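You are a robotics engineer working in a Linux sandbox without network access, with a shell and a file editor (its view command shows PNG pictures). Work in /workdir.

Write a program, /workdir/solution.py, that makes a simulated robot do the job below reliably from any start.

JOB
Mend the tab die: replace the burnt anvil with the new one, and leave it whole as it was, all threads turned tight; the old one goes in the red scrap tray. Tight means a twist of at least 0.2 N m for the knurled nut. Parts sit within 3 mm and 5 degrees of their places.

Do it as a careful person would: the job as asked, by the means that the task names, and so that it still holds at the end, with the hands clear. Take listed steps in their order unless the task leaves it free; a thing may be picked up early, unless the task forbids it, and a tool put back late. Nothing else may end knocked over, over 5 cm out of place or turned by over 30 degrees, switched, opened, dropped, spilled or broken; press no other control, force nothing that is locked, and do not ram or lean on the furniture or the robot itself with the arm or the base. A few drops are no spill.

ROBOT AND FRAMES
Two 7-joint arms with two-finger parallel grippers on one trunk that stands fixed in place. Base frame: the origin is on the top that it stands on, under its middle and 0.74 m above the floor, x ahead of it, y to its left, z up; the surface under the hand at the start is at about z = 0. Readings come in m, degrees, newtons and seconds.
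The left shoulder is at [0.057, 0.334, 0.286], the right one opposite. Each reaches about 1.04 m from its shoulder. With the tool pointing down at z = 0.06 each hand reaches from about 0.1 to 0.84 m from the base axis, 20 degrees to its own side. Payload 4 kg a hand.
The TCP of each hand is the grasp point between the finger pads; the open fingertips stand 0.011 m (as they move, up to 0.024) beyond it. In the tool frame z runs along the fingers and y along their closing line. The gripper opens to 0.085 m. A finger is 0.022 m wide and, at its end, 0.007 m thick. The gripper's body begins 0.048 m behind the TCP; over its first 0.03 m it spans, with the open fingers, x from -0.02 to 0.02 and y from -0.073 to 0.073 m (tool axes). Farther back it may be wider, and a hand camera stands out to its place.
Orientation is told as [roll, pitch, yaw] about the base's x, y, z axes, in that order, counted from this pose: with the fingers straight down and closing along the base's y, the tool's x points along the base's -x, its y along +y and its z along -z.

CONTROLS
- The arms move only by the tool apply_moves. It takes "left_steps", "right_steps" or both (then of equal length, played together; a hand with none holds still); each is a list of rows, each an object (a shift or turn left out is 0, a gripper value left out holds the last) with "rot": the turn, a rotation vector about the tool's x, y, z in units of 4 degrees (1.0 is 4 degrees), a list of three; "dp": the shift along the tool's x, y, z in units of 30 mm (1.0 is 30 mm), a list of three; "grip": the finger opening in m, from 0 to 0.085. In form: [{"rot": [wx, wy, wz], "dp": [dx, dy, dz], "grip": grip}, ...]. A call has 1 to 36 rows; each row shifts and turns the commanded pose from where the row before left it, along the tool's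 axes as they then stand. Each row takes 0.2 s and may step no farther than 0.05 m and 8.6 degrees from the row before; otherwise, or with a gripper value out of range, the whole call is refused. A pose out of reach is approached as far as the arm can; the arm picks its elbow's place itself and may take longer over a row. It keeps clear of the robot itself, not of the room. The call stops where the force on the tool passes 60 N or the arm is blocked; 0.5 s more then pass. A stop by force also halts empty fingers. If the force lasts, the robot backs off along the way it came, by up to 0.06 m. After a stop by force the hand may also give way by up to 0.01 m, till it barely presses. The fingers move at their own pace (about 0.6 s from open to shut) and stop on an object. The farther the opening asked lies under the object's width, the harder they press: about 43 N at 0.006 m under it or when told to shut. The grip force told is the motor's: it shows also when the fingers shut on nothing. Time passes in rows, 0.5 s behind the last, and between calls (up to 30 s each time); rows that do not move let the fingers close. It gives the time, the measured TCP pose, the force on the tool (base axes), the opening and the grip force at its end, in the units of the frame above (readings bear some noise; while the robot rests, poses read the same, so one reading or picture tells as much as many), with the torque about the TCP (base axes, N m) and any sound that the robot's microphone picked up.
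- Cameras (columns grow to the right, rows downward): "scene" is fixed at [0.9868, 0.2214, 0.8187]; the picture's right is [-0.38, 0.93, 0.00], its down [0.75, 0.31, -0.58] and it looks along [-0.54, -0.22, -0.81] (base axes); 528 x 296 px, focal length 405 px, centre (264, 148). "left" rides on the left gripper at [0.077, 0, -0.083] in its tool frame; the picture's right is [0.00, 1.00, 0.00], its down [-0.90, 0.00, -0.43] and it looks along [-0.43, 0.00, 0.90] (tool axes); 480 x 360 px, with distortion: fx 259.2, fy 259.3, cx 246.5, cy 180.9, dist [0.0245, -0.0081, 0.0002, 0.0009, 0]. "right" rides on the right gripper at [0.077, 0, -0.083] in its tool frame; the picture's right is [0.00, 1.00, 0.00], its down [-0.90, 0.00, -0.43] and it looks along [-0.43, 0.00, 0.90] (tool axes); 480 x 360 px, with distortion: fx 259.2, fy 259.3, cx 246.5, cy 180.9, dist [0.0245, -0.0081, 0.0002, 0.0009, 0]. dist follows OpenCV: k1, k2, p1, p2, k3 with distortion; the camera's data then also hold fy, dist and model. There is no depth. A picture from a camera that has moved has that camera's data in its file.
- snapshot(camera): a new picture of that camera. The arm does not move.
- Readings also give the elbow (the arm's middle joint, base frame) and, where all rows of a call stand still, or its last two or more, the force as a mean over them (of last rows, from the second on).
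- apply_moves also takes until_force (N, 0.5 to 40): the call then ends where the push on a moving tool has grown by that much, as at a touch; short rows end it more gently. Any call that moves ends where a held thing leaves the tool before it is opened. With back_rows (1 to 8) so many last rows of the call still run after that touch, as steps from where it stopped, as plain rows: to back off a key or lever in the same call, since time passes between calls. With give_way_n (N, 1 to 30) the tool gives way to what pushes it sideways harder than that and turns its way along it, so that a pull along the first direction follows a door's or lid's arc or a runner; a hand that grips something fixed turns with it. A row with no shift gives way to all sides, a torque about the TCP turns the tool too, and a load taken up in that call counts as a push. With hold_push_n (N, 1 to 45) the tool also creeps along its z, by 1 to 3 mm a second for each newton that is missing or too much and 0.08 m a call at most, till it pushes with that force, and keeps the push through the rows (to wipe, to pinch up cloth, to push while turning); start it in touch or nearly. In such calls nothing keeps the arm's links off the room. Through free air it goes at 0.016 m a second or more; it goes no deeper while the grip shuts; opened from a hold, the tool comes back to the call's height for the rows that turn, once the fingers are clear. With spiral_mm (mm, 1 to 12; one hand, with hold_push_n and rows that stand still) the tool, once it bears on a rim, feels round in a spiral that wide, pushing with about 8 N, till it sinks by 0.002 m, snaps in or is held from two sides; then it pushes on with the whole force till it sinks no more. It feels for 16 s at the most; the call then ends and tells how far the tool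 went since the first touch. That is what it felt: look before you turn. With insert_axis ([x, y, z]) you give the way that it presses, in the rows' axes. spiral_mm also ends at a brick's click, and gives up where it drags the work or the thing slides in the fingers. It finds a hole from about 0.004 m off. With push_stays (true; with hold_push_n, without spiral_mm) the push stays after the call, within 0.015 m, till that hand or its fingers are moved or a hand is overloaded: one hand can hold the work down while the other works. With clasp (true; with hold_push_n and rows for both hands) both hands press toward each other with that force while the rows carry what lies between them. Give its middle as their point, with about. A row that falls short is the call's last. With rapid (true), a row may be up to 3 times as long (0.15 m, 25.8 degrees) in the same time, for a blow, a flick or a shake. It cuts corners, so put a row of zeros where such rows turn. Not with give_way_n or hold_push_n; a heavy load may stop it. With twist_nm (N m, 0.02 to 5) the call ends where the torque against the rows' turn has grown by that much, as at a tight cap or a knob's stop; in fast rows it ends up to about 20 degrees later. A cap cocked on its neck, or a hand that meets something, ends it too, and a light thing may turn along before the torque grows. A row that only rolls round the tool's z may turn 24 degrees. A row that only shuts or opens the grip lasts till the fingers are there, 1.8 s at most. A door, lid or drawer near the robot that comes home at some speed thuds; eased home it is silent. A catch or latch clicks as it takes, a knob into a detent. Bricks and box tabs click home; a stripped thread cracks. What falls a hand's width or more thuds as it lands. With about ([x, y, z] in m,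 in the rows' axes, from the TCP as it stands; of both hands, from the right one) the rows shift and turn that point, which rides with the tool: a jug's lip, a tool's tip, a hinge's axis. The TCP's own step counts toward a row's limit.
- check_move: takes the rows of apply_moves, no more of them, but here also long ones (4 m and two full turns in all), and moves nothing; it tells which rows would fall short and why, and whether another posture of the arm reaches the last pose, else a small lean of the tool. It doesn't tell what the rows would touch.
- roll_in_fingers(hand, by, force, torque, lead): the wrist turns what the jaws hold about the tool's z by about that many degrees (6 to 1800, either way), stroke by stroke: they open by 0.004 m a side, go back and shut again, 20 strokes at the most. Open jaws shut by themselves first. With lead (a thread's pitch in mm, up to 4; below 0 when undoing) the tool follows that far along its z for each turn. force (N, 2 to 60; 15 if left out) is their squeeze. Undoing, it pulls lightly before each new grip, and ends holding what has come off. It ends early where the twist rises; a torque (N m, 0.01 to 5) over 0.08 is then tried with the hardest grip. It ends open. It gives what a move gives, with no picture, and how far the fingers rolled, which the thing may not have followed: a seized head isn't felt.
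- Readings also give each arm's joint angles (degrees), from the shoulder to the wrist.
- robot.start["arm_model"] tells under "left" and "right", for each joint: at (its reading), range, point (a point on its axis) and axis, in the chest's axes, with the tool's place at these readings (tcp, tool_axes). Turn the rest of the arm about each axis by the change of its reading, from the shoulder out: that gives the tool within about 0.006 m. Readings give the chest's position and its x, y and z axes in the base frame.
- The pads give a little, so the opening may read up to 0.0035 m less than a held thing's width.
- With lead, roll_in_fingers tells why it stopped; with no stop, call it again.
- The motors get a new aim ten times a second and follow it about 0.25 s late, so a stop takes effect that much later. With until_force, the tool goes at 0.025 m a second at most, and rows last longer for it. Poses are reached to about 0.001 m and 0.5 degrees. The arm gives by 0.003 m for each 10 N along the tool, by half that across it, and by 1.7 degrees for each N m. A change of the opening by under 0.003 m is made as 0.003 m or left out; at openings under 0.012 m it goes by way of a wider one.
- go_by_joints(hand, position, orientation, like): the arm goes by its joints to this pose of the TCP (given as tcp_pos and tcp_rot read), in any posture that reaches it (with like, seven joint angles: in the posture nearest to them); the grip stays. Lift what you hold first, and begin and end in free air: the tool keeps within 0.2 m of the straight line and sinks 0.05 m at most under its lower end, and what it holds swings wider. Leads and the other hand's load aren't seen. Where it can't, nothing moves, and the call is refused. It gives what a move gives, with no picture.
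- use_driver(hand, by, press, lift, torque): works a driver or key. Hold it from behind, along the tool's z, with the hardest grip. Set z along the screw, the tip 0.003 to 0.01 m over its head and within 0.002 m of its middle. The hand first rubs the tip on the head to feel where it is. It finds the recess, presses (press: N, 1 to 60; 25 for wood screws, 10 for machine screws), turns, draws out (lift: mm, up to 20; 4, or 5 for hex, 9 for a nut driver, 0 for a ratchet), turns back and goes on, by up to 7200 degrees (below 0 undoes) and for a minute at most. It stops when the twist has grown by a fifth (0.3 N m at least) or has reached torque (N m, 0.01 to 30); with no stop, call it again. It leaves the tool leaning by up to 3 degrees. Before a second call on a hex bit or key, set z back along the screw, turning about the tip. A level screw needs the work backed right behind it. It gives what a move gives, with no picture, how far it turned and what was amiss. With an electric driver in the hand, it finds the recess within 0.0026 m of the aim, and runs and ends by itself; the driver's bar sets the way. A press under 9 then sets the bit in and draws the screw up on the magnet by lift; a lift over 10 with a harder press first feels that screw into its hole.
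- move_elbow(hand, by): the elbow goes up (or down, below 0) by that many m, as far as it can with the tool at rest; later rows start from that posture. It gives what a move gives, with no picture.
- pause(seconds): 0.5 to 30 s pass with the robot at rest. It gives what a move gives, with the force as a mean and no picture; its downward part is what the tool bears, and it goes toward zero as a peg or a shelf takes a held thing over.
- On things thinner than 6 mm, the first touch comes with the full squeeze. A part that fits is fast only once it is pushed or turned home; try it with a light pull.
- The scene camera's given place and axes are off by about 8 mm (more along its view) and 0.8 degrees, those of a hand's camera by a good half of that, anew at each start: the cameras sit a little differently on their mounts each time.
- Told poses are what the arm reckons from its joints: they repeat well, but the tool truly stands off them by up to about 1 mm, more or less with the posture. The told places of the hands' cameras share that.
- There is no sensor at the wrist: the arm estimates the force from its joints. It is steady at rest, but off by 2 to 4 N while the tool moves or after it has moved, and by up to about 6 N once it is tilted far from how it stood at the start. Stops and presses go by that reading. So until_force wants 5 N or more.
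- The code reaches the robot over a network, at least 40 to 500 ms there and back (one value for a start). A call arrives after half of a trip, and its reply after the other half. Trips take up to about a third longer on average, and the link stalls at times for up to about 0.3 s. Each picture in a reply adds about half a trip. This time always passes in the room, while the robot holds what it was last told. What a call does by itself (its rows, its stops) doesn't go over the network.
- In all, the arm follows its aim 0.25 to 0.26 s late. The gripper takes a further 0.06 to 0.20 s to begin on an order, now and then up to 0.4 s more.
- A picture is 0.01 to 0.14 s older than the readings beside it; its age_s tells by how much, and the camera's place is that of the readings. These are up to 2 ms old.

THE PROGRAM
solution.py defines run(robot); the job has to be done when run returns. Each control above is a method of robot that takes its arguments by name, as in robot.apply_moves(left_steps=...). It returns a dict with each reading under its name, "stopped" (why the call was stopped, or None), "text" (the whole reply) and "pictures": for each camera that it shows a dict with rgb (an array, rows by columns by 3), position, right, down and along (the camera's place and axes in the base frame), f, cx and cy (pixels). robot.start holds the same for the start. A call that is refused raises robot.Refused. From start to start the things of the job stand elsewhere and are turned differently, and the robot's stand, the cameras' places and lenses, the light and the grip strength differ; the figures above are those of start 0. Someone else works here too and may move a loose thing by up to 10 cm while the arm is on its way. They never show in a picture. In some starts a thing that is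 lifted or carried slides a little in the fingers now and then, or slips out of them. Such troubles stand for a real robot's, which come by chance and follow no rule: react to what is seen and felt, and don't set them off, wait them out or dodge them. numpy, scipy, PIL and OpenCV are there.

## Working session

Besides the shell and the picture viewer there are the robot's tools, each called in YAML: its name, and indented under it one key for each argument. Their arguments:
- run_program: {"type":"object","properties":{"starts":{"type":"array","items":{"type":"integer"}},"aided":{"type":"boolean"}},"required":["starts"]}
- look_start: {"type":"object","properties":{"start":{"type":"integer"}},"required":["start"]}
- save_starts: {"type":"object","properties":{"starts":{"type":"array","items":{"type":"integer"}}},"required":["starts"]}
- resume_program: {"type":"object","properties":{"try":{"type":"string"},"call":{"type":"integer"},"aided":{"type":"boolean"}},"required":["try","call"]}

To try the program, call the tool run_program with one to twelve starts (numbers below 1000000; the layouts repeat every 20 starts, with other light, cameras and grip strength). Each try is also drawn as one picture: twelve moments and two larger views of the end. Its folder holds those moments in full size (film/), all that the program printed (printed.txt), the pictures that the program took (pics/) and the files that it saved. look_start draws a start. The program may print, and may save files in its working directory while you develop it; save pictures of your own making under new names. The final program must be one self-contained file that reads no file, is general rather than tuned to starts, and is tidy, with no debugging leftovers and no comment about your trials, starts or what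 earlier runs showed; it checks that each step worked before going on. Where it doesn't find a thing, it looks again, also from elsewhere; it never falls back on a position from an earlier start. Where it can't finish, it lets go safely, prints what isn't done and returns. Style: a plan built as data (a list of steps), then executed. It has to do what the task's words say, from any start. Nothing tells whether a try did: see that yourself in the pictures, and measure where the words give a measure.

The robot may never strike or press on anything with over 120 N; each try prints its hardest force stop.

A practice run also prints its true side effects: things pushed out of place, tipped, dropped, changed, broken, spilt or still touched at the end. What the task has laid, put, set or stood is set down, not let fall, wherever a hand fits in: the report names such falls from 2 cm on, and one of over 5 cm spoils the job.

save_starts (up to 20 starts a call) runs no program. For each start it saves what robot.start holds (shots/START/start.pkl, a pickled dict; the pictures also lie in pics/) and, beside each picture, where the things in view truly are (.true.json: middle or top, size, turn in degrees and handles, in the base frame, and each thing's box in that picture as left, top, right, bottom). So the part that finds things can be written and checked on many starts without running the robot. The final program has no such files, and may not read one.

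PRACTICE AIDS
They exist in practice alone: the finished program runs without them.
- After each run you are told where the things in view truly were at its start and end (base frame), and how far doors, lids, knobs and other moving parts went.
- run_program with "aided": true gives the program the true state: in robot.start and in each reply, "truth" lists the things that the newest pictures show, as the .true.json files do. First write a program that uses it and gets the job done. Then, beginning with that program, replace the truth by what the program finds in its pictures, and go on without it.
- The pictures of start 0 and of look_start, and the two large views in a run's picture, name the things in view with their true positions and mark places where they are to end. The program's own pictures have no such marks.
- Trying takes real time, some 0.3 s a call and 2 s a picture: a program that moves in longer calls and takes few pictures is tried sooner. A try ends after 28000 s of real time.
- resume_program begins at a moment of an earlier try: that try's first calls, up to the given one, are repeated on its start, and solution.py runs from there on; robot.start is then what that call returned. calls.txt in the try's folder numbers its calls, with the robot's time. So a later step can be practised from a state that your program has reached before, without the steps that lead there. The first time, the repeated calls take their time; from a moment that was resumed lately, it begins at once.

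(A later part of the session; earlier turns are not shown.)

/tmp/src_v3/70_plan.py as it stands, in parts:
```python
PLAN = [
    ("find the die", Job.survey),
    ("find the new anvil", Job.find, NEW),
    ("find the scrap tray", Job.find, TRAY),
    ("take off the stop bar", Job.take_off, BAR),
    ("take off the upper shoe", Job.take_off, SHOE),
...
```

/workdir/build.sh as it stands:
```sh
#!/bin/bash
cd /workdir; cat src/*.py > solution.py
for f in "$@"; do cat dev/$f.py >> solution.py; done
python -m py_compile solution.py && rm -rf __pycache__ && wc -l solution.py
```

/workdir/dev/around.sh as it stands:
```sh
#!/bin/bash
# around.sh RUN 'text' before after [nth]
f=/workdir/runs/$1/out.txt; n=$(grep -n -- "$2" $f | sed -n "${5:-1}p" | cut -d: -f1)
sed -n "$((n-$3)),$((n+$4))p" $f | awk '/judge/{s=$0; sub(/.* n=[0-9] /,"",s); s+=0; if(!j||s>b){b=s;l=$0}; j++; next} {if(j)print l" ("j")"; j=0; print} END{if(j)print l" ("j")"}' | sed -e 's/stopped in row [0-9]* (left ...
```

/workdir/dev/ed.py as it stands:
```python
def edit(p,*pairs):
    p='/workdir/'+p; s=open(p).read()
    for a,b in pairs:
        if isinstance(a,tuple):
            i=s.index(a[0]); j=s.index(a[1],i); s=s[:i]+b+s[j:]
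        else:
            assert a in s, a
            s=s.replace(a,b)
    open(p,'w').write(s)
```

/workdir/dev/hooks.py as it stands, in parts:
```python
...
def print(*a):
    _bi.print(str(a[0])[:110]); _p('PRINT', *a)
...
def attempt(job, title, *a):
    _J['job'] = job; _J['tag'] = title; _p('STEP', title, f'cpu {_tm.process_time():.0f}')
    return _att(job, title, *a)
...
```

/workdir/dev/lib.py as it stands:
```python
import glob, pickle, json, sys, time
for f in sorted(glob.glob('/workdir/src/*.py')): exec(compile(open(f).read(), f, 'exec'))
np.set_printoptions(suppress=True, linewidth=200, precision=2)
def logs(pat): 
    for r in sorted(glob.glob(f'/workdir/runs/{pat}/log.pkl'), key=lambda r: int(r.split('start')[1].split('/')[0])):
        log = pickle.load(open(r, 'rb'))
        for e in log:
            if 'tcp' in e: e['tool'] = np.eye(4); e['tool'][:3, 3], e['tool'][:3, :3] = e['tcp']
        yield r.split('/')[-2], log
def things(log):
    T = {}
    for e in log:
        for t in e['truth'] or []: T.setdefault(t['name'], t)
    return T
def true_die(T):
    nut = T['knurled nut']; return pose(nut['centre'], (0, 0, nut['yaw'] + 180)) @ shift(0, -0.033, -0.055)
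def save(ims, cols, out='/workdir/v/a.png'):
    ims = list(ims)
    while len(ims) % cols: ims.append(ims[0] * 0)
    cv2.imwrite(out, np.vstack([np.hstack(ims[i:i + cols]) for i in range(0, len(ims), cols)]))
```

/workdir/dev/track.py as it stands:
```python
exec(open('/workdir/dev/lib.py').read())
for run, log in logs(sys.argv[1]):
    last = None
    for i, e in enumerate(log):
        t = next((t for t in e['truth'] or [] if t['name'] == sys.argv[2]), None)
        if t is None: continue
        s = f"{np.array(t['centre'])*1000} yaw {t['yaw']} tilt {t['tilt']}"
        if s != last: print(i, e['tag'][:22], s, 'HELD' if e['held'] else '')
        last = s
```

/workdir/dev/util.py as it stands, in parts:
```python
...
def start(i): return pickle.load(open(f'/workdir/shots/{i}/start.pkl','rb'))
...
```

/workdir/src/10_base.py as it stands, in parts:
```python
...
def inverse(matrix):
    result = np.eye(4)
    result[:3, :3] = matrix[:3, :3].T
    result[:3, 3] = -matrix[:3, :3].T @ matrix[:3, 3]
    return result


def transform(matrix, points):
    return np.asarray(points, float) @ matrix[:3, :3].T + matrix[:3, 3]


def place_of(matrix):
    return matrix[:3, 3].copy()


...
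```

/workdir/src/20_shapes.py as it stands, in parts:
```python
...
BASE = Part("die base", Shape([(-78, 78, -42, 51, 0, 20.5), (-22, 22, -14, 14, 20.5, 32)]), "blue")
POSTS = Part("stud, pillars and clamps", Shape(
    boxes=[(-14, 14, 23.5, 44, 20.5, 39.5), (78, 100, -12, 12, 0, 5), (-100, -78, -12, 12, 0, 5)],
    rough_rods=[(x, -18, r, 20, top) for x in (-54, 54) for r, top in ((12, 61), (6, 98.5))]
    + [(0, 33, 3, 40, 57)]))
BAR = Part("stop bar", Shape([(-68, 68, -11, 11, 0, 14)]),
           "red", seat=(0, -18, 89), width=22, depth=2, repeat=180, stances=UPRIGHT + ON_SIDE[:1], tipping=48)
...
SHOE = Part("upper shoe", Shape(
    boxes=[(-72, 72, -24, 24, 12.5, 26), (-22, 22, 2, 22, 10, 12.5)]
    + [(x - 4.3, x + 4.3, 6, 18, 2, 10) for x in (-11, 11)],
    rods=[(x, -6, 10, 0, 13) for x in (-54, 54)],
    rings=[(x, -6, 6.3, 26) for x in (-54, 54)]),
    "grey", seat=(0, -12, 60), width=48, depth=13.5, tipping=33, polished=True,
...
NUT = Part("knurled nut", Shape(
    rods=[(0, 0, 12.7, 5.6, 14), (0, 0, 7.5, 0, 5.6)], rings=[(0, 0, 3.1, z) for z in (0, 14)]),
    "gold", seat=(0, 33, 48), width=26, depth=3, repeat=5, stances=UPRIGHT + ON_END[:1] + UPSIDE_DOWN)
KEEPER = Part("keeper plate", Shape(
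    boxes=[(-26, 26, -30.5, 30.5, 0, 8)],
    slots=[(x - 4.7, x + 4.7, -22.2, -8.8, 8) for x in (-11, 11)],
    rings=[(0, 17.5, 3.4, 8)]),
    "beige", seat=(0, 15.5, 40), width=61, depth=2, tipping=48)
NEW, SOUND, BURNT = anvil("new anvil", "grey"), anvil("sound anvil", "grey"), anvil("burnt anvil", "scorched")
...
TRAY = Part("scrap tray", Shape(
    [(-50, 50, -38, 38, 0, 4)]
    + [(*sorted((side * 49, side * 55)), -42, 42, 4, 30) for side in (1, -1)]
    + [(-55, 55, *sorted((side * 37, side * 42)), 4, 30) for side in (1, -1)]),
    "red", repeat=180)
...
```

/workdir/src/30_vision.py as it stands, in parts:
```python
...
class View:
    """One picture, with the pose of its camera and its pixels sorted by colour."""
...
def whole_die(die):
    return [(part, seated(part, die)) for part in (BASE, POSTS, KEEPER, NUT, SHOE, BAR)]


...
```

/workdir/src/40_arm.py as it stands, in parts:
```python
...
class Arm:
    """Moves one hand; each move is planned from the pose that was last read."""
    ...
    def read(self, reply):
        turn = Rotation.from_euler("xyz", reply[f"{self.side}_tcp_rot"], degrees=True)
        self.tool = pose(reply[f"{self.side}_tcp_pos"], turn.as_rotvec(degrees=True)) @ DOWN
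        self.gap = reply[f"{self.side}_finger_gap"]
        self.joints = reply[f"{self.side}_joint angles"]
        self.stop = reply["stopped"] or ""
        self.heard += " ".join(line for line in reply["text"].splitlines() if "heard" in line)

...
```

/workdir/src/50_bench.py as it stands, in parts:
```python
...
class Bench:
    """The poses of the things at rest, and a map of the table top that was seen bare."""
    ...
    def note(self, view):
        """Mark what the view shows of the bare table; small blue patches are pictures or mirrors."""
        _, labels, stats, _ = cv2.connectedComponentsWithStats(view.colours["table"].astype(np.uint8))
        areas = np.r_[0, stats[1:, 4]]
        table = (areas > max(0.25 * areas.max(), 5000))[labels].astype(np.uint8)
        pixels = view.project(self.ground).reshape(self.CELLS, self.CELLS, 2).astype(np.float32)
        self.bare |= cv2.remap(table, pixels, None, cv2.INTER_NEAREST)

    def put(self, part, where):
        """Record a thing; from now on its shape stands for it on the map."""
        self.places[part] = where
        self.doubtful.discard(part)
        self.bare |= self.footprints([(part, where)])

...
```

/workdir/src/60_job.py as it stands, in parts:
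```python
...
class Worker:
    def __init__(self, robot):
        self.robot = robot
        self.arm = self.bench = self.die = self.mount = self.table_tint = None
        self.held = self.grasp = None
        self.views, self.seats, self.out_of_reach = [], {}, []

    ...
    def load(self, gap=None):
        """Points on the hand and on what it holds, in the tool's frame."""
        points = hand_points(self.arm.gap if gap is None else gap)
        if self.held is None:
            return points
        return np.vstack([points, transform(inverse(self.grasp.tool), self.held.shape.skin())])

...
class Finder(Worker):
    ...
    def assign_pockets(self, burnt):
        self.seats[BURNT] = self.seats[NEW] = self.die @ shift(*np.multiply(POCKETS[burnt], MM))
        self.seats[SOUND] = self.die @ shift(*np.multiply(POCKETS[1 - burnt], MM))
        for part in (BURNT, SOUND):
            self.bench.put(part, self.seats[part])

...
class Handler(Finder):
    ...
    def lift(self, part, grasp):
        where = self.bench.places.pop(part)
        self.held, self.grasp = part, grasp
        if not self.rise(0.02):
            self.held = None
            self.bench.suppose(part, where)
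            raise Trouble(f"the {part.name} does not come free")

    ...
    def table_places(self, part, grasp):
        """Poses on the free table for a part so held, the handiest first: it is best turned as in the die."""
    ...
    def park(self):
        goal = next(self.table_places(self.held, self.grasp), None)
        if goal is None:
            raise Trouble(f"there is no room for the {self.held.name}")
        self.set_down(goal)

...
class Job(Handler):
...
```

```bash
cd /workdir && cat > dev/resume.py <<'E'

# ---- resume from a logged moment (not part of the final program) ----
def _resumed(robot):
    name, index, title = RESUME
    log = _pk.load(open(f'/workdir/runs/{name}/log.pkl', 'rb')); e = log[index]
    robot.start = dict(robot.start); robot.start.setdefault('arm_model', _pk.load(open('/workdir/shots/0/start.pkl', 'rb'))['arm_model'])
    P = {p.name: p for p in (BASE, POSTS, BAR, SHOE, NUT, KEEPER, NEW, BURNT, SOUND, TRAY)}
    job = _J['job'] = Job(robot); job.arm = Arm(robot, 'left'); job.mount, job.table_tint = e['mount'], e['tint']
    job.die = e['places']['die base']; job.bench = Bench(place_of(job.die)); job.seats = dict(whole_die(job.die))
    job.assign_pockets(int(transform(inverse(job.die), place_of(e['places']['sound anvil']))[0] < 0)); job.bench.places.clear()
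    job.views = [View(x['pic'], x['gap'], job.mount, job.table_tint) for x in log[1:index + 1] if x['gap'] and 'dist' in x['pic']]
    for v in job.views: job.bench.note(v)
    for n, w in e['places'].items(): job.bench.put(P[n], w)
    steps = PLAN[[s[0] for s in PLAN].index(title):][:STEPS]
    job.bench.doubtful.add(steps[0][2])
    for step in steps:
        if not attempt(job, *step): return print('FAILED', step[0])
    print('resumed part done')
_run = _resumed
E
for x in '023_start16 16' '023_start17 16' '023_start13 13' '023_start8 61' '023_start8 71' '023_start18 99' '023_start15 72'; do set -- $x; n=$(grep -E "picture $2\$" runs/$1/out.txt | tr -d ' #' | sed 's/picture.*//'); echo $x $n $(sed -n "$((n-1)),$((n+2))p" runs/$1/calls.txt | cut -c1-40); done; echo "RESUME, STEPS = ('023_start16', 16, 'take off the upper shoe'), 1" > dev/r1.py; ./build.sh hooks resume r1
```

```text
023_start16 16 55 54 110.6 s apply_moves 55 110.7 s snapshot 56 112.7 s apply_moves 57 112.8 s snapshot
023_start17 16 54 53 101.6 s apply_moves 54 101.7 s snapshot 55 105.3 s apply_moves 56 105.4 s snapshot
023_start13 13 40 39 76.5 s apply_moves 40 76.6 s snapshot 41 80.4 s apply_moves 42 80.5 s snapshot
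023_start8 61 255 254 902.9 s apply_moves 255 903.1 s snapshot 256 906.8 s apply_moves 257 907.0 s snapshot
023_start8 71 294 293 1048.4 s apply_moves 294 1048.6 s snapshot 295 1053.2 s apply_moves 296 1053.4 s snapshot
023_start18 99 358 357 1047.4 s apply_moves 358 1047.5 s snapshot 359 1052.3 s apply_moves 360 1052.4 s snapshot
023_start15 72 288 287 896.2 s apply_moves 288 896.3 s snapshot 289 898.7 s apply_moves 290 898.8 s snapshot
1774 solution.py
```

resume_program:
  try: "023_start16"
  call: 55
  aided: true

```text
start 16: the program ran to its end; ended at 184 s after 26 calls; force stops 0; side effects: none; picture: runs/025_start16/film.png
truly, at the start (base frame, m): anvil middle [0.561, 0.025, 0.038], turned -180.0 degrees; new anvil middle [0.45, -0.146, 0.014], turned -9.0 degrees; keeper plate middle [0.55, 0.041, 0.044], turned -180.0 degrees; upper die shoe middle [0.55, 0.013, 0.073], turned -180.0 degrees; knurled nut middle [0.55, 0.058, 0.055], turned -180.0 degrees; stop bar middle [0.55, 0.007, 0.096], turned 180.0 degrees; burnt anvil middle [0.539, 0.025, 0.038], turned -180.0 degrees; red scrap tray top [0.765, -0.03, 0.004], turned -177.0 degrees; anvil holder middle [0.4, -0.065, 0.005], turned 180.0 degrees; die leaflet middle [0.598, -0.332, 0.133], turned -173.0 degrees
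truly, at the end (base frame, m): anvil middle [0.561, 0.025, 0.038], turned -180.0 degrees; new anvil middle [0.45, -0.146, 0.014], turned -9.0 degrees; keeper plate middle [0.55, 0.041, 0.044], turned -180.0 degrees; upper die shoe middle [0.382, 0.159, 0.013], turned 90.0 degrees; knurled nut middle [0.55, 0.058, 0.055], turned -180.0 degrees; stop bar middle [0.549, -0.125, 0.007], turned 90.0 degrees; red scrap tray top [0.765, -0.03, 0.004], turned -177.0 degrees; anvil holder middle [0.4, -0.065, 0.005], turned 180.0 degrees
resumed part done
```

```bash
cd /workdir && W=170 dev/around.sh 025_start16 'STEP' 0 120 | head -45; python dev/track.py 025_start16 'upper die shoe'
```

```text
STEP take off the upper shoe cpu 1
 #1 [557.3 190.5 144.5] [ 0.2 0. 90.5] F [-1. -2.4 1.3] 0.0853 J 59 57 80 32 
 #2 picture 0
 #3 [556.2 190.2 143.8] [ 0. 0.1 59.2] F [ 0.9 -0.1 0.6] 0.0848 J 62 61 83 60 
 #4 picture 1
 #5 [556.1 190.2 144.2] [ -0.3 0.1 -150.5] F [-0.6 -2.3 -0.7] 0.0853 J 47 38 67 -75 
 #6 picture 2
 judge upper shoe xyzXYZ n=3 0.69 moved 0.8 0.9 err [ 0.1 -0.5 0. ] yaw -0.1 tilt 58.3/58 (2)
 #7 check every row is in reach
 #8 [601.1 188.2 88.2] [32.4 -0.1 88. ] F [-0.6 -0.9 1.1] 0.04 J 80 33 118 71 
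 #9 picture 3
 judge upper shoe xyZ n=1 0.58 moved 1.1 0.3 err [ 0.8 0.1 -0.5] yaw 0.3 tilt 57.5/58 (1)
 #10 [601.3 189.6 88.8] [32.5 -0.1 88.3] F [-0.3 -1.8 -0.1] 0.0403 J 80 30 118 71 
 #11 {'until_force': 10} [577.4 190.1 51.7] [32.5 -0.1 88.3] F [ 0.7 -0.3 1.4] 0.0403 J 77 29 106 66 
 FEEL left 0.0
 #12 [577.5 190.2 51.7] [32.5 0. 88.3] F [ 0.8 -0.3 1.4] 0.026 J 77 29 106 66 
 #13 [577.6 190.1 71.1] [32.4 -0.1 88.3] F [-1.5 -1.5 -2.3] 0.026 J 76 28 108 66 
 #14 [441.6 160.5 79.2] [57.1 -0.3 90.1] F [ 0.2 -1.6 -1.5] 0.026 J 78 14 113 55 
 #15 picture 4
 GRASP upper shoe slide [ 0. -0. 0.1] [ 0. -0. -0.] err [ 1.4 -0.3 -0.1] yaw 0.1 tilt 33.0/34
 #16 [463.9 159.4 79.1] [57.2 0.1 90.1] F [-0.3 -0.6 -1.3] 0.026 J 80 11 118 60 
 #17 {'until_force': 8} [403.8 159.2 40. ] [57.2 0.1 90.1] F [ 1.5 -3.2 -2.2] 0.026 J 77 11 102 57 
 #18 {'until_force': 8} [400.7 159.2 39.3] [57.5 0.1 90. ] F [-0.4 -0.4 0.8] 0.026 J 77 11 102 57 TOUCH
 FEEL left -0.6
 #19 [401.2 159.7 38.9] [57.1 0.5 90.1] F [0.7 0.1 0.4] 0.0408 J 77 11 101 58 
 #20 [455.5 159.8 74.2] [57.2 0.5 90.1] F [-2. -1.4 0. ] 0.0403 J 79 11 115 60 
 #21 [369.6 160.7 144. ] [-0.3 0.3 90.5] F [-0.2 -0.7 -0.4] 0.0853 J 24 22 45 39 
 #22 picture 5
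 judge upper shoe xyZ n=1 0.28 moved 1.5 0.3 err [-7.1 -0.4 6.6] yaw 0.3 tilt 33.0/0 (1)
 #23 [371.1 159.8 145.3] [-0.1 -0.4 51.8] F [ 1.2 -0.4 0.8] 0.0853 J 28 30 49 69 
 #24 picture 6
 #25 [370.8 160.4 144.8] [ -0.2 -0.2 -158.3] F [-0.9 -1. 1.1] 0.0853 J 20 5 44 -56 
 #26 picture 7
 judge upper shoe xyzXYZ n=3 0.90 moved 0.8 0.2 err [0.4 0.2 0.8] yaw 0.1 tilt 0.2/0 (3)
PRINT resumed part done
0 take off the upper sho [559. 191.  21.] yaw 88.0 tilt 58 
4 take off the upper sho [411. 161.  59.] yaw 90.0 tilt 34 HELD
5 take off the upper sho [382. 159.  13.] yaw 90.0 tilt 0 
```

```bash
cd /workdir && cat > dev/r1.py <<'E'
_MOMENTS = {101.7: ('023_start17', 16, 'take off the upper shoe'), 76.6: ('023_start13', 13, 'take off the stop bar'),
            903.1: ('023_start8', 61, 'put back the upper shoe'), 1047.5: ('023_start18', 99, 'press the stop bar home')}
STEPS = 1
def _run(robot):
    global RESUME
    RESUME = _MOMENTS[min(_MOMENTS, key=lambda t: abs(t - robot.start['time']))]; _resumed(robot)
E
./build.sh hooks resume r1
```

```text
1779 solution.py
```

resume_program:
  try: "023_start17"
  call: 54
  aided: true

```text
start 17: the program ran to its end; ended at 177 s after 22 calls; force stops 0; side effects: none; picture: runs/026_start17/film.png
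truly, at the start (base frame, m): anvil middle [0.511, 0.025, 0.038], turned -180.0 degrees; new anvil middle [0.428, -0.167, 0.014], turned -157.0 degrees; keeper plate middle [0.5, 0.041, 0.044], turned -180.0 degrees; upper die shoe middle [0.5, 0.013, 0.073], turned -180.0 degrees; knurled nut middle [0.5, 0.058, 0.055], turned -180.0 degrees; stop bar middle [0.5, 0.007, 0.096], turned 180.0 degrees; burnt anvil middle [0.489, 0.025, 0.038], turned -180.0 degrees; red scrap tray top [0.501, 0.134, 0.004], turned 165.0 degrees; anvil holder middle [0.35, -0.065, 0.005], turned 180.0 degrees; scrap tray middle [0.501, 0.134, 0.015], turned 165.0 degrees; die leaflet middle [0.531, -0.347, 0.133], turned 179.0 degrees
truly, at the end (base frame, m): new anvil middle [0.428, -0.167, 0.014], turned -157.0 degrees; keeper plate middle [0.5, 0.041, 0.044], turned 180.0 degrees; upper die shoe middle [0.335, 0.071, 0.013], turned 89.0 degrees; knurled nut middle [0.5, 0.058, 0.055], turned 178.0 degrees; stop bar middle [0.501, -0.125, 0.007], turned 90.0 degrees; burnt anvil middle [0.489, 0.025, 0.038], turned -180.0 degrees; red scrap tray top [0.501, 0.134, 0.004], turned 165.0 degrees; anvil holder middle [0.35, -0.065, 0.005], turned 180.0 degrees; scrap tray middle [0.501, 0.134, 0.015], turned 165.0 degrees; die leaflet middle [0.531, -0.347, 0.133], turned 179.0 degrees
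resumed part done
```

resume_program:
  try: "023_start13"
  call: 40
  aided: true

```text
start 13: the program ran to its end; ended at 162 s after 23 calls; force stops 0; side effects: none; picture: runs/027_start13/film.png
truly, at the start (base frame, m): new anvil middle [0.519, 0.304, 0.014], turned 6.0 degrees; keeper plate middle [0.466, 0.382, 0.044], turned -135.0 degrees; upper die shoe middle [0.486, 0.363, 0.073], turned -135.0 degrees; knurled nut middle [0.454, 0.394, 0.055], turned -135.0 degrees; stop bar middle [0.49, 0.358, 0.096], turned -135.0 degrees; red scrap tray top [0.668, 0.484, 0.004], turned -132.0 degrees; anvil holder middle [0.435, 0.201, 0.005], turned -135.0 degrees; scrap tray middle [0.668, 0.484, 0.015], turned -132.0 degrees
truly, at the end (base frame, m): anvil middle [0.485, 0.379, 0.038], turned -135.0 degrees; new anvil middle [0.519, 0.304, 0.014], turned 6.0 degrees; keeper plate middle [0.466, 0.382, 0.044], turned -135.0 degrees; upper die shoe middle [0.486, 0.362, 0.073], turned -135.0 degrees; knurled nut middle [0.454, 0.394, 0.055], turned -135.0 degrees; stop bar middle [0.371, 0.461, 0.007], turned 46.0 degrees; burnt anvil middle [0.47, 0.364, 0.038], turned -135.0 degrees; red scrap tray top [0.668, 0.484, 0.004], turned -132.0 degrees; anvil holder middle [0.435, 0.201, 0.005], turned -135.0 degrees; scrap tray middle [0.668, 0.484, 0.015], turned -132.0 degrees; die leaflet middle [0.753, 0.211, 0.133], turned -142.0 degrees
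resumed part done
```

resume_program:
  try: "023_start8"
  call: 255
  aided: true

```text
start 8: the program ran to its end; ended at 1249 s after 89 calls; force stops 0; side effects: none; picture: runs/028_start8/film.png
truly, at the start (base frame, m): new anvil middle [0.468, 0.262, 0.014], turned -96.0 degrees; keeper plate middle [0.36, 0.276, 0.044], turned -135.0 degrees; upper die shoe middle [0.38, 0.257, 0.073], turned -135.0 degrees; knurled nut middle [0.348, 0.288, 0.055], turned -135.0 degrees; stop bar middle [0.384, 0.252, 0.096], turned -135.0 degrees; red scrap tray top [0.562, 0.378, 0.004], turned -132.0 degrees; die leaflet middle [0.582, -0.001, 0.133], turned -119.0 degrees; anvil holder middle [0.329, 0.095, 0.005], turned -135.0 degrees; yellow plug middle [0.694, 0.616, 0.007], turned 135.0 degrees; scrap tray middle [0.562, 0.378, 0.015], turned -132.0 degrees; black plug middle [0.717, 0.568, 0.007], turned 135.0 degrees; red plug middle [0.749, 0.529, 0.007], turned 135.0 degrees; blue plug middle [0.796, 0.505, 0.007], turned 135.0 degrees
truly, at the end (base frame, m): keeper plate middle [0.361, 0.276, 0.044], turned -135.0 degrees; upper die shoe middle [0.38, 0.257, 0.073], turned -135.0 degrees; knurled nut middle [0.348, 0.288, 0.055], turned -91.0 degrees; stop bar middle [0.461, 0.16, 0.007], turned 45.0 degrees; burnt anvil middle [0.564, 0.377, 0.018], turned -175.0 degrees; red scrap tray top [0.562, 0.378, 0.004], turned -132.0 degrees; anvil holder middle [0.329, 0.095, 0.005], turned -135.0 degrees; scrap tray middle [0.562, 0.378, 0.015], turned -132.0 degrees; die leaflet middle [0.582, -0.001, 0.133], turned -119.0 degrees
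resumed part done
```

resume_program:
  try: "023_start18"
  call: 358
  aided: true

```text
start 18: the program ran to its end; ended at 1103 s after 25 calls; force stops 0; side effects: none; picture: runs/029_start18/film.png
truly, at the start (base frame, m): anvil middle [0.561, 0.075, 0.038], turned -180.0 degrees; new anvil middle [0.598, -0.016, 0.014], turned 39.0 degrees; keeper plate middle [0.55, 0.091, 0.044], turned -180.0 degrees; upper die shoe middle [0.55, 0.063, 0.073], turned -180.0 degrees; knurled nut middle [0.55, 0.108, 0.055], turned -180.0 degrees; stop bar middle [0.55, 0.057, 0.096], turned 180.0 degrees; burnt anvil middle [0.539, 0.075, 0.038], turned -180.0 degrees; red scrap tray top [0.765, 0.02, 0.004], turned -177.0 degrees; die leaflet middle [0.448, -0.24, 0.133], turned 177.0 degrees; anvil holder middle [0.4, -0.015, 0.005], turned 180.0 degrees; scrap tray middle [0.765, 0.02, 0.015], turned -177.0 degrees
truly, at the end (base frame, m): keeper plate middle [0.551, 0.09, 0.044], turned -180.0 degrees; upper die shoe middle [0.55, 0.063, 0.073], turned -180.0 degrees; knurled nut middle [0.55, 0.108, 0.055], turned -115.0 degrees; stop bar middle [0.55, 0.057, 0.096], turned 180.0 degrees; burnt anvil middle [0.767, 0.02, 0.018], turned -24.0 degrees; red scrap tray top [0.765, 0.02, 0.004], turned -177.0 degrees; anvil holder middle [0.4, -0.015, 0.005], turned 180.0 degrees; scrap tray middle [0.765, 0.02, 0.015], turned -177.0 degrees; die leaflet middle [0.448, -0.24, 0.133], turned 177.0 degrees
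resumed part done
```

```bash
cd /workdir; for r in 026_start17 027_start13 028_start8 029_start18; do echo == $r; grep -E 'PRINT|OOR|out of reach|go_by' runs/$r/out.txt | cut -c1-150; done; python dev/track.py 028_start8 'upper die shoe'; python dev/track.py 029_start18 'stop bar'
```

```text
== 026_start17
PRINT resumed part done
== 027_start13
PRINT resumed part done
== 028_start8
  #65 go_by {'position': [np.float64(0.47859999999999997), np.float64(0.2852), 0.44], 'orientation': [0, 0, 170], 'like': [10, 15, 0, 70, 0, 100, 0]} 
PRINT resumed part done
== 029_start18
PRINT resumed part done
0 put back the upper sho [446. 368.  16.] yaw 134.0 tilt 173 
7 put back the upper sho [386. 404.  97.] yaw 127.0 tilt 90 HELD
8 put back the upper sho [369. 348.  47.] yaw -104.0 tilt 150 
12 put back the upper sho [386. 405.  97.] yaw -117.0 tilt 90 HELD
13 put back the upper sho [386. 406.  72.] yaw 87.0 tilt 90 
15 put back the upper sho [372. -35.  37.] yaw 90.0 tilt 0 HELD
16 put back the upper sho [371. -32.  13.] yaw 90.0 tilt 0 
20 put back the upper sho [382. 257. 131.] yaw -135.0 tilt 0 HELD
21 put back the upper sho [380. 257.  73.] yaw -135.0 tilt 0 
0 press the stop bar hom [551. 239.   7.] yaw 91.0 tilt 0 
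4 press the stop bar hom [550.  57. 126.] yaw 180.0 tilt 0 HELD
5 press the stop bar hom [550.  57.  96.] yaw 180.0 tilt 0 
```

```bash
cd /workdir && cat > /tmp/e8.py <<'E'
exec(open('/workdir/dev/ed.py').read())
edit('src/60_job.py',
('self.held = self.grasp = None', 'self.held = self.grasp = self.first_grasp = None'),
('self.held, self.grasp = part, grasp', 'self.held, self.grasp, self.first_grasp = part, grasp, grasp'),
('''        goal = next(self.table_places(self.held, self.grasp), None)
''', '''        goals = (goal for grasp in (self.grasp, self.first_grasp) for goal in self.table_places(self.held, grasp))
        goal = next(goals, None)
'''))
E
python /tmp/e8.py && ./build.sh hooks && rm -rf /tmp/src_v4 && cp -r src /tmp/src_v4
```

```text
1755 solution.py
```

run_program:
  starts: [1020,1022,1025,1027,1029,1031,1033,1036]
  aided: false

```text
start 1020: the program ran to its end; ended at 918 s after 260 calls; force stops 0; side effects: none; picture: runs/030_start1020/film.png
truly, at the start (base frame, m): new anvil middle [0.423, -0.079, 0.014], turned -96.0 degrees; keeper plate middle [0.5, 0.041, 0.044], turned -180.0 degrees; upper die shoe middle [0.5, 0.013, 0.073], turned -180.0 degrees; knurled nut middle [0.5, 0.058, 0.055], turned -180.0 degrees; stop bar middle [0.5, 0.007, 0.096], turned 180.0 degrees; red scrap tray top [0.715, -0.03, 0.004], turned -177.0 degrees; die leaflet middle [0.441, -0.297, 0.133], turned 165.0 degrees; anvil holder middle [0.35, -0.065, 0.005], turned 180.0 degrees; scrap tray middle [0.715, -0.03, 0.015], turned -177.0 degrees
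truly, at the end (base frame, m): keeper plate middle [0.501, 0.04, 0.044], turned -179.0 degrees; upper die shoe middle [0.5, 0.013, 0.073], turned -180.0 degrees; knurled nut middle [0.5, 0.058, 0.055], turned -103.0 degrees; stop bar middle [0.5, 0.007, 0.096], turned 180.0 degrees; burnt anvil middle [0.705, -0.027, 0.018], turned 116.0 degrees; red scrap tray top [0.715, -0.03, 0.004], turned -177.0 degrees; anvil holder middle [0.35, -0.065, 0.005], turned 180.0 degrees; scrap tray middle [0.715, -0.03, 0.015], turned -177.0 degrees; die leaflet middle [0.441, -0.297, 0.133], turned 165.0 degrees
The die is mended.

start 1022: the program ran to its end; ended at 890 s after 277 calls; force stops 0; side effects: none; picture: runs/030_start1022/film.png
truly, at the start (base frame, m): anvil middle [0.45, 0.343, 0.038], turned -135.0 degrees; new anvil middle [0.48, 0.451, 0.014], turned -115.0 degrees; keeper plate middle [0.431, 0.347, 0.044], turned -135.0 degrees; upper die shoe middle [0.45, 0.327, 0.073], turned -135.0 degrees; knurled nut middle [0.419, 0.359, 0.055], turned -135.0 degrees; stop bar middle [0.455, 0.323, 0.096], turned -135.0 degrees; burnt anvil middle [0.434, 0.328, 0.038], turned -135.0 degrees; red scrap tray top [0.633, 0.449, 0.004], turned -132.0 degrees; anvil holder middle [0.4, 0.166, 0.005], turned -135.0 degrees; die leaflet middle [0.691, 0.107, 0.133], turned -150.0 degrees
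truly, at the end (base frame, m): keeper plate middle [0.431, 0.347, 0.044], turned -135.0 degrees; upper die shoe middle [0.451, 0.327, 0.073], turned -135.0 degrees; knurled nut middle [0.419, 0.359, 0.055], turned -125.0 degrees; stop bar middle [0.455, 0.323, 0.096], turned 45.0 degrees; burnt anvil middle [0.633, 0.449, 0.018], turned -169.0 degrees; red scrap tray top [0.633, 0.449, 0.004], turned -132.0 degrees; anvil holder middle [0.4, 0.166, 0.005], turned -135.0 degrees; scrap tray middle [0.633, 0.449, 0.015], turned -132.0 degrees; die leaflet middle [0.691, 0.107, 0.133], turned -150.0 degrees
turn the knurled nut tight: the knurled nut is no longer where it was
The die is mended.

start 1025: the program ran to its end; ended at 857 s after 260 calls; force stops 0; side effects: none; picture: runs/030_start1025/film.png
truly, at the start (base frame, m): new anvil middle [0.435, 0.042, 0.014], turned -172.0 degrees; keeper plate middle [0.6, 0.091, 0.044], turned -180.0 degrees; upper die shoe middle [0.6, 0.063, 0.073], turned -180.0 degrees; knurled nut middle [0.6, 0.108, 0.055], turned -180.0 degrees; stop bar middle [0.6, 0.057, 0.096], turned 180.0 degrees; red scrap tray top [0.575, -0.053, 0.004], turned 161.0 degrees; die leaflet middle [0.54, -0.252, 0.133], turned -175.0 degrees; anvil holder middle [0.45, -0.015, 0.005], turned 180.0 degrees; scrap tray middle [0.575, -0.053, 0.015], turned 161.0 degrees
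truly, at the end (base frame, m): keeper plate middle [0.6, 0.09, 0.044], turned -180.0 degrees; upper die shoe middle [0.6, 0.063, 0.073], turned 180.0 degrees; knurled nut middle [0.6, 0.108, 0.055], turned -131.0 degrees; stop bar middle [0.6, 0.057, 0.096], turned -180.0 degrees; burnt anvil middle [0.574, -0.054, 0.018], turned 143.0 degrees; red scrap tray top [0.575, -0.053, 0.004], turned 161.0 degrees; scrap tray middle [0.575, -0.053, 0.015], turned 161.0 degrees; anvil holder middle [0.45, -0.015, 0.005], turned 180.0 degrees; die leaflet middle [0.54, -0.252, 0.133], turned -175.0 degrees
The die is mended.

start 1027: the program ran to its end; ended at 934 s after 297 calls; force stops 0; side effects: none; picture: runs/030_start1027/film.png
truly, at the start (base frame, m): new anvil middle [0.537, 0.209, 0.014], turned -6.0 degrees; keeper plate middle [0.6, 0.091, 0.044], turned -180.0 degrees; upper die shoe middle [0.6, 0.063, 0.073], turned -180.0 degrees; knurled nut middle [0.6, 0.108, 0.055], turned -180.0 degrees; stop bar middle [0.6, 0.057, 0.096], turned 180.0 degrees; burnt anvil middle [0.589, 0.075, 0.038], turned -180.0 degrees; red scrap tray top [0.815, 0.02, 0.004], turned -177.0 degrees; die leaflet middle [0.641, -0.211, 0.133], turned -179.0 degrees; anvil holder middle [0.45, -0.015, 0.005], turned 180.0 degrees
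truly, at the end (base frame, m): keeper plate middle [0.601, 0.09, 0.044], turned 180.0 degrees; upper die shoe middle [0.6, 0.063, 0.073], turned 180.0 degrees; knurled nut middle [0.6, 0.108, 0.055], turned -171.0 degrees; stop bar middle [0.6, 0.057, 0.096], turned 180.0 degrees; burnt anvil middle [0.81, 0.02, 0.018], turned 88.0 degrees; red scrap tray top [0.815, 0.02, 0.004], turned -177.0 degrees; anvil holder middle [0.45, -0.015, 0.005], turned 180.0 degrees; scrap tray middle [0.815, 0.02, 0.015], turned -177.0 degrees; die leaflet middle [0.641, -0.211, 0.133], turned -179.0 degrees
turn the knurled nut tight: the knurled nut is no longer where it was
The die is mended.

start 1029: the program ran to its end; ended at 2317 s after 947 calls; force stops 0; side effects: none; picture: runs/030_start1029/film.png
truly, at the start (base frame, m): anvil middle [0.344, 0.237, 0.038], turned -135.0 degrees; new anvil middle [0.418, 0.131, 0.014], turned 145.0 degrees; keeper plate middle [0.325, 0.241, 0.044], turned -135.0 degrees; upper die shoe middle [0.344, 0.221, 0.073], turned -135.0 degrees; knurled nut middle [0.313, 0.253, 0.055], turned -135.0 degrees; stop bar middle [0.349, 0.217, 0.096], turned -135.0 degrees; burnt anvil middle [0.328, 0.222, 0.038], turned -135.0 degrees; red scrap tray top [0.527, 0.343, 0.004], turned -132.0 degrees; die leaflet middle [0.529, -0.07, 0.133], turned -143.0 degrees; anvil holder middle [0.293, 0.06, 0.005], turned -135.0 degrees; scrap tray middle [0.527, 0.343, 0.015], turned -132.0 degrees; yellow plug middle [0.659, 0.58, 0.007], turned 135.0 degrees; black plug middle [0.681, 0.532, 0.007], turned 135.0 degrees; red plug middle [0.714, 0.494, 0.007], turned 135.0 degrees
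truly, at the end (base frame, m): anvil middle [0.344, 0.237, 0.038], turned -136.0 degrees; new anvil middle [0.329, 0.222, 0.038], turned -135.0 degrees; keeper plate middle [0.349, -0.023, 0.004], turned -136.0 degrees; upper die shoe middle [0.397, 0.424, 0.013], turned 90.0 degrees; knurled nut middle [0.411, 0.065, 0.007], turned 176.0 degrees; stop bar middle [0.516, 0.2, 0.007], turned 45.0 degrees; anvil holder middle [0.293, 0.06, 0.005], turned -135.0 degrees; die leaflet middle [0.529, -0.07, 0.133], turned -143.0 degrees; scrap tray middle [0.527, 0.343, 0.015], turned -132.0 degrees
take off the stop bar: the stop bar slipped out of the fingers
take off the keeper plate: the keeper plate slipped out of the fingers
put back the keeper plate: the keeper plate cannot be brought into a good position
put back the keeper plate: the keeper plate cannot be brought into a good position
put back the keeper plate: the keeper plate cannot be brought into a good position
put back the keeper plate: the keeper plate cannot be brought into a good position
put back the keeper plate: the keeper plate cannot be brought into a good position
put back the keeper plate: the keeper plate cannot be brought into a good position
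put back the keeper plate: the keeper plate slipped out of the fingers
Not done: put back the keeper plate; turn the knurled nut tight; put back the upper shoe; press the stop bar h

start 1031: the program ran to its end; ended at 1123 s after 378 calls; force stops 0; side effects: none; picture: runs/030_start1031/film.png
truly, at the start (base frame, m): anvil middle [0.611, 0.075, 0.038], turned -180.0 degrees; new anvil middle [0.569, 0.234, 0.014], turned -105.0 degrees; keeper plate middle [0.6, 0.091, 0.044], turned -180.0 degrees; upper die shoe middle [0.6, 0.063, 0.073], turned -180.0 degrees; knurled nut middle [0.6, 0.108, 0.055], turned -180.0 degrees; stop bar middle [0.6, 0.057, 0.096], turned 180.0 degrees; burnt anvil middle [0.589, 0.075, 0.038], turned -180.0 degrees; red scrap tray top [0.815, 0.02, 0.004], turned -177.0 degrees; die leaflet middle [0.551, -0.233, 0.133], turned -163.0 degrees; anvil holder middle [0.45, -0.015, 0.005], turned 180.0 degrees
truly, at the end (base frame, m): keeper plate middle [0.6, 0.09, 0.044], turned -180.0 degrees; upper die shoe middle [0.6, 0.063, 0.073], turned -180.0 degrees; knurled nut middle [0.6, 0.108, 0.055], turned -115.0 degrees; stop bar middle [0.6, 0.057, 0.096], turned -180.0 degrees; burnt anvil middle [0.817, 0.019, 0.018], turned 14.0 degrees; red scrap tray top [0.815, 0.02, 0.004], turned -177.0 degrees; anvil holder middle [0.45, -0.015, 0.005], turned 180.0 degrees; scrap tray middle [0.815, 0.02, 0.015], turned -177.0 degrees; die leaflet middle [0.551, -0.233, 0.133], turned -163.0 degrees
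take off the upper shoe: the upper shoe slipped out of the fingers
put the burnt anvil in the scrap tray: the burnt anvil slipped out of the fingers
put the burnt anvil in the scrap tray: the burnt anvil is no longer where it was
put the burnt anvil in the scrap tray: the burnt anvil slipped out of the fingers
put back the upper shoe: the upper shoe slipped out of the fingers
The die is mended.

start 1033: the program ran to its end; ended at 949 s after 278 calls; force stops 0; side effects: none; picture: runs/030_start1033/film.png
truly, at the start (base frame, m): anvil middle [0.485, 0.379, 0.038], turned -135.0 degrees; new anvil middle [0.519, 0.304, 0.014], turned 6.0 degrees; keeper plate middle [0.466, 0.382, 0.044], turned -135.0 degrees; upper die shoe middle [0.486, 0.363, 0.073], turned -135.0 degrees; knurled nut middle [0.454, 0.394, 0.055], turned -135.0 degrees; stop bar middle [0.49, 0.358, 0.096], turned -135.0 degrees; burnt anvil middle [0.47, 0.364, 0.038], turned -135.0 degrees; red scrap tray top [0.668, 0.484, 0.004], turned -132.0 degrees; anvil holder middle [0.435, 0.201, 0.005], turned -135.0 degrees; scrap tray middle [0.668, 0.484, 0.015], turned -132.0 degrees; die leaflet middle [0.753, 0.211, 0.133], turned -142.0 degrees
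truly, at the end (base frame, m): keeper plate middle [0.466, 0.381, 0.044], turned -135.0 degrees; upper die shoe middle [0.486, 0.362, 0.073], turned -135.0 degrees; knurled nut middle [0.454, 0.394, 0.055], turned -104.0 degrees; stop bar middle [0.49, 0.358, 0.096], turned 45.0 degrees; burnt anvil middle [0.671, 0.485, 0.018], turned -166.0 degrees; red scrap tray top [0.668, 0.484, 0.004], turned -132.0 degrees; anvil holder middle [0.435, 0.201, 0.005], turned -135.0 degrees; scrap tray middle [0.668, 0.484, 0.015], turned -132.0 degrees; die leaflet middle [0.753, 0.211, 0.133], turned -142.0 degrees
turn the knurled nut tight: the knurled nut is no longer where it was
The die is mended.

start 1036: the program ran to its end; ended at 863 s after 265 calls; force stops 0; side effects: none; picture: runs/030_start1036/film.png
truly, at the start (base frame, m): anvil middle [0.561, 0.025, 0.038], turned -180.0 degrees; new anvil middle [0.45, -0.146, 0.014], turned -9.0 degrees; keeper plate middle [0.55, 0.041, 0.044], turned -180.0 degrees; upper die shoe middle [0.55, 0.013, 0.073], turned -180.0 degrees; knurled nut middle [0.55, 0.058, 0.055], turned -180.0 degrees; stop bar middle [0.55, 0.007, 0.096], turned 180.0 degrees; burnt anvil middle [0.539, 0.025, 0.038], turned -180.0 degrees; red scrap tray top [0.765, -0.03, 0.004], turned -177.0 degrees; anvil holder middle [0.4, -0.065, 0.005], turned 180.0 degrees; die leaflet middle [0.598, -0.332, 0.133], turned -173.0 degrees
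truly, at the end (base frame, m): keeper plate middle [0.551, 0.04, 0.044], turned 180.0 degrees; upper die shoe middle [0.55, 0.013, 0.073], turned -180.0 degrees; knurled nut middle [0.55, 0.058, 0.055], turned -156.0 degrees; stop bar middle [0.55, 0.007, 0.096], turned -180.0 degrees; burnt anvil middle [0.769, -0.034, 0.018], turned -174.0 degrees; red scrap tray top [0.765, -0.03, 0.004], turned -177.0 degrees; anvil holder middle [0.4, -0.065, 0.005], turned 180.0 degrees; scrap tray middle [0.765, -0.03, 0.015], turned -177.0 degrees; die leaflet middle [0.598, -0.332, 0.133], turned -173.0 degrees
undo the knurled nut: the knurled nut slipped out of the fingers
The die is mended.
```

```bash
cd /workdir; W=150 dev/around.sh 030_start1029 'STEP put back the keeper' 0 60 | head -44; for s in 1022 1027 1033; do echo == $s; W=150 dev/around.sh 030_start$s 'no longer where' 7 12 | grep -E 'judge|PRINT'; done
```

```text
STEP put back the keeper plate cpu 85
 #189 [418.9 206.1 129.8] [ -0.3 0.3 -130.7] F [ 0. -1.3 1.6] 0.0853 J 25 -16 44 -52 
 #190 picture 52
 judge keeper plate xyZ n=1 0.86 moved 0.2 0.0 (1)
 #191 check every row is in reach
 #192 [423.6 203.2 35. ] [ 0. -17.8 139.3] F [-1.1 -0.5 0.6] 0.0684 J 44 2 52 17 
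 #193 picture 53
 judge keeper plate xyZ n=1 0.85 moved 0.8 0.0 (1)
 #194 [423.4 204.3 34.9] [ 0. -17.8 139.3] F [-0.9 -1.4 0.6] 0.0684 J 44 2 52 17 
 #195 {'until_force': 10} [423.3 204.5 20.3] [ 0. -17.8 139.3] F [0. 0.4 1.6] 0.0684 J 46 2 50 17 
 FEEL left 0.0
 #196 [424.6 204.5 23. ] [ 0. -18. 139.1] F [-0.4 2.7 5.3] 0.052 J 46 2 51 17 
 #197 [423.2 204. 40.3] [ 0. -18. 139.1] F [ 0.3 -0.8 0.7] 0.052 J 44 2 53 17 
 #198 [345.5 -2.6 67.8] [ 0. 30.1 135. ] F [ 1.5 -2.5 0. ] 0.052 J 32 -8 -19 2 
 #199 picture 54
 GRASP keeper plate slide [ 0. -0. -1.2] [-0. 0. -0.] 
 #200 [345.6 -2.7 67.9] [ 0. 30.1 135. ] F [ 1.5 -2.4 0. ] 0.052 J 32 -8 -19 2 
 #201 {'until_force': 8} [345.2 -2.3 42.3] [ 0.1 29.8 134.9] F [ 2.3 -2.2 -0.7] 0.052 J 37 -7 -24 1 TOUCH
 FEEL left 0.8
 #202 [345.2 -2.3 42.2] [ 0. 29.8 134.9] F [ 2.2 -2.2 -0.5] 0.0688 J 37 -7 -24 1 
 #203 [344.6 -2.1 77.2] [ 0. 29.8 134.9] F [ 2.7 -3.2 -0.8] 0.0688 J 30 -8 -16 2 
 #204 [343.2 -2.9 440.6] [ 0. 29.8 134.9] F [ 1.1 -2.4 0.1] 0.0688 J -5 7 61 -11 
 #205 go_by {'position': [np.float64(0.48109999999999997), np.float64(0.2851), 0.44], 'orientation': [0, 0, 170], 'like': [10, 15, 0, 70, 0, 100, 0]} 
 #206 [351.1 -11.7 145.8] [ 0. 0.1 45.1] F [ 0.4 -1. -0.1] 0.0853 J 32 18 53 70 
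 #207 picture 55
 judge keeper plate xyZ n=1 0.22 moved 2.4 0.3 (1)
 #208 [351.4 -10. 145.1] [-0.4 -0.3 21.1] F [ 0.1 -1. 0.6] 0.0853 J 33 22 53 89 
 #209 picture 56
 #210 [351.2 -10.1 145.1] [ -0.2 -0.3 170.8] F [ 0.9 -0.4 1.6] 0.0853 J 29 -3 51 -37 
 #211 picture 57
 judge keeper plate xyZ n=3 0.89 moved 0.6 2.2 (4)
 #212 check every row is in reach
 #213 [356.4 -13.2 36.2] [ -0.4 36. 134.6] F [ 2.4 -2.4 -0.1] 0.0684 J 42 6 -37 -16 
 #214 picture 58
 judge keeper plate xyZ n=1 0.87 moved 0.5 0.1 (1)
 #215 [356.5 -14.3 36.2] [ 0.5 36.1 135.2] F [ 1.7 -1.8 -1.2] 0.0684 J 42 7 -37 -16 
 #216 {'until_force': 10} [356.4 -14.1 20.6] [ 0.5 36. 135.1] F [ 2.5 -1.2 0.7] 0.0684 J 45 7 -40 -16 
 FEEL left 0.0
 #217 [357.5 -13.5 23.4] [ 0.1 36.4 135. ] F [1.7 1.1 8.1] 0.052 J 45 6 -41 -16 
 #218 [356.7 -14.3 40.5] [ 0.1 36.2 134.9] F [ 3.8 -1.4 -3. ] 0.052 J 41 7 -37 -16 
 #219 [404.3 148.2 69.1] [ -0.1 -11.9 135. ] F [ 1.2 0.2 -0.3] 0.052 J 38 12 50 4 
 #220 picture 59
 GRASP keeper plate slide [0. 0. 5.6] [-0. -0. 0.] 
 #221 [404.2 148.1 68.8] [ -0.1 -11.9 135.4] F [0.7 0.7 0.1] 0.052 J 38 12 50 4 
== 1022
 judge knurled nut xyZ n=1 0.78 moved 0.3 7.0 (1)
 judge knurled nut xyZ n=1 -0.46 moved 0.3 0.2 (1)
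PRINT turn the knurled nut tight: the knurled nut is no longer where it was
== 1027
 judge knurled nut xyZ n=1 0.89 moved 0.3 15.8 (1)
 judge knurled nut xyZ n=1 -0.49 moved 0.5 0.0 (1)
PRINT turn the knurled nut tight: the knurled nut is no longer where it was
== 1033
 judge knurled nut xyZ n=1 0.87 moved 0.3 16.2 (1)
 judge knurled nut xyZ n=1 -0.48 moved 0.9 0.2 (1)
PRINT turn the knurled nut tight: the knurled nut is no longer where it was
```

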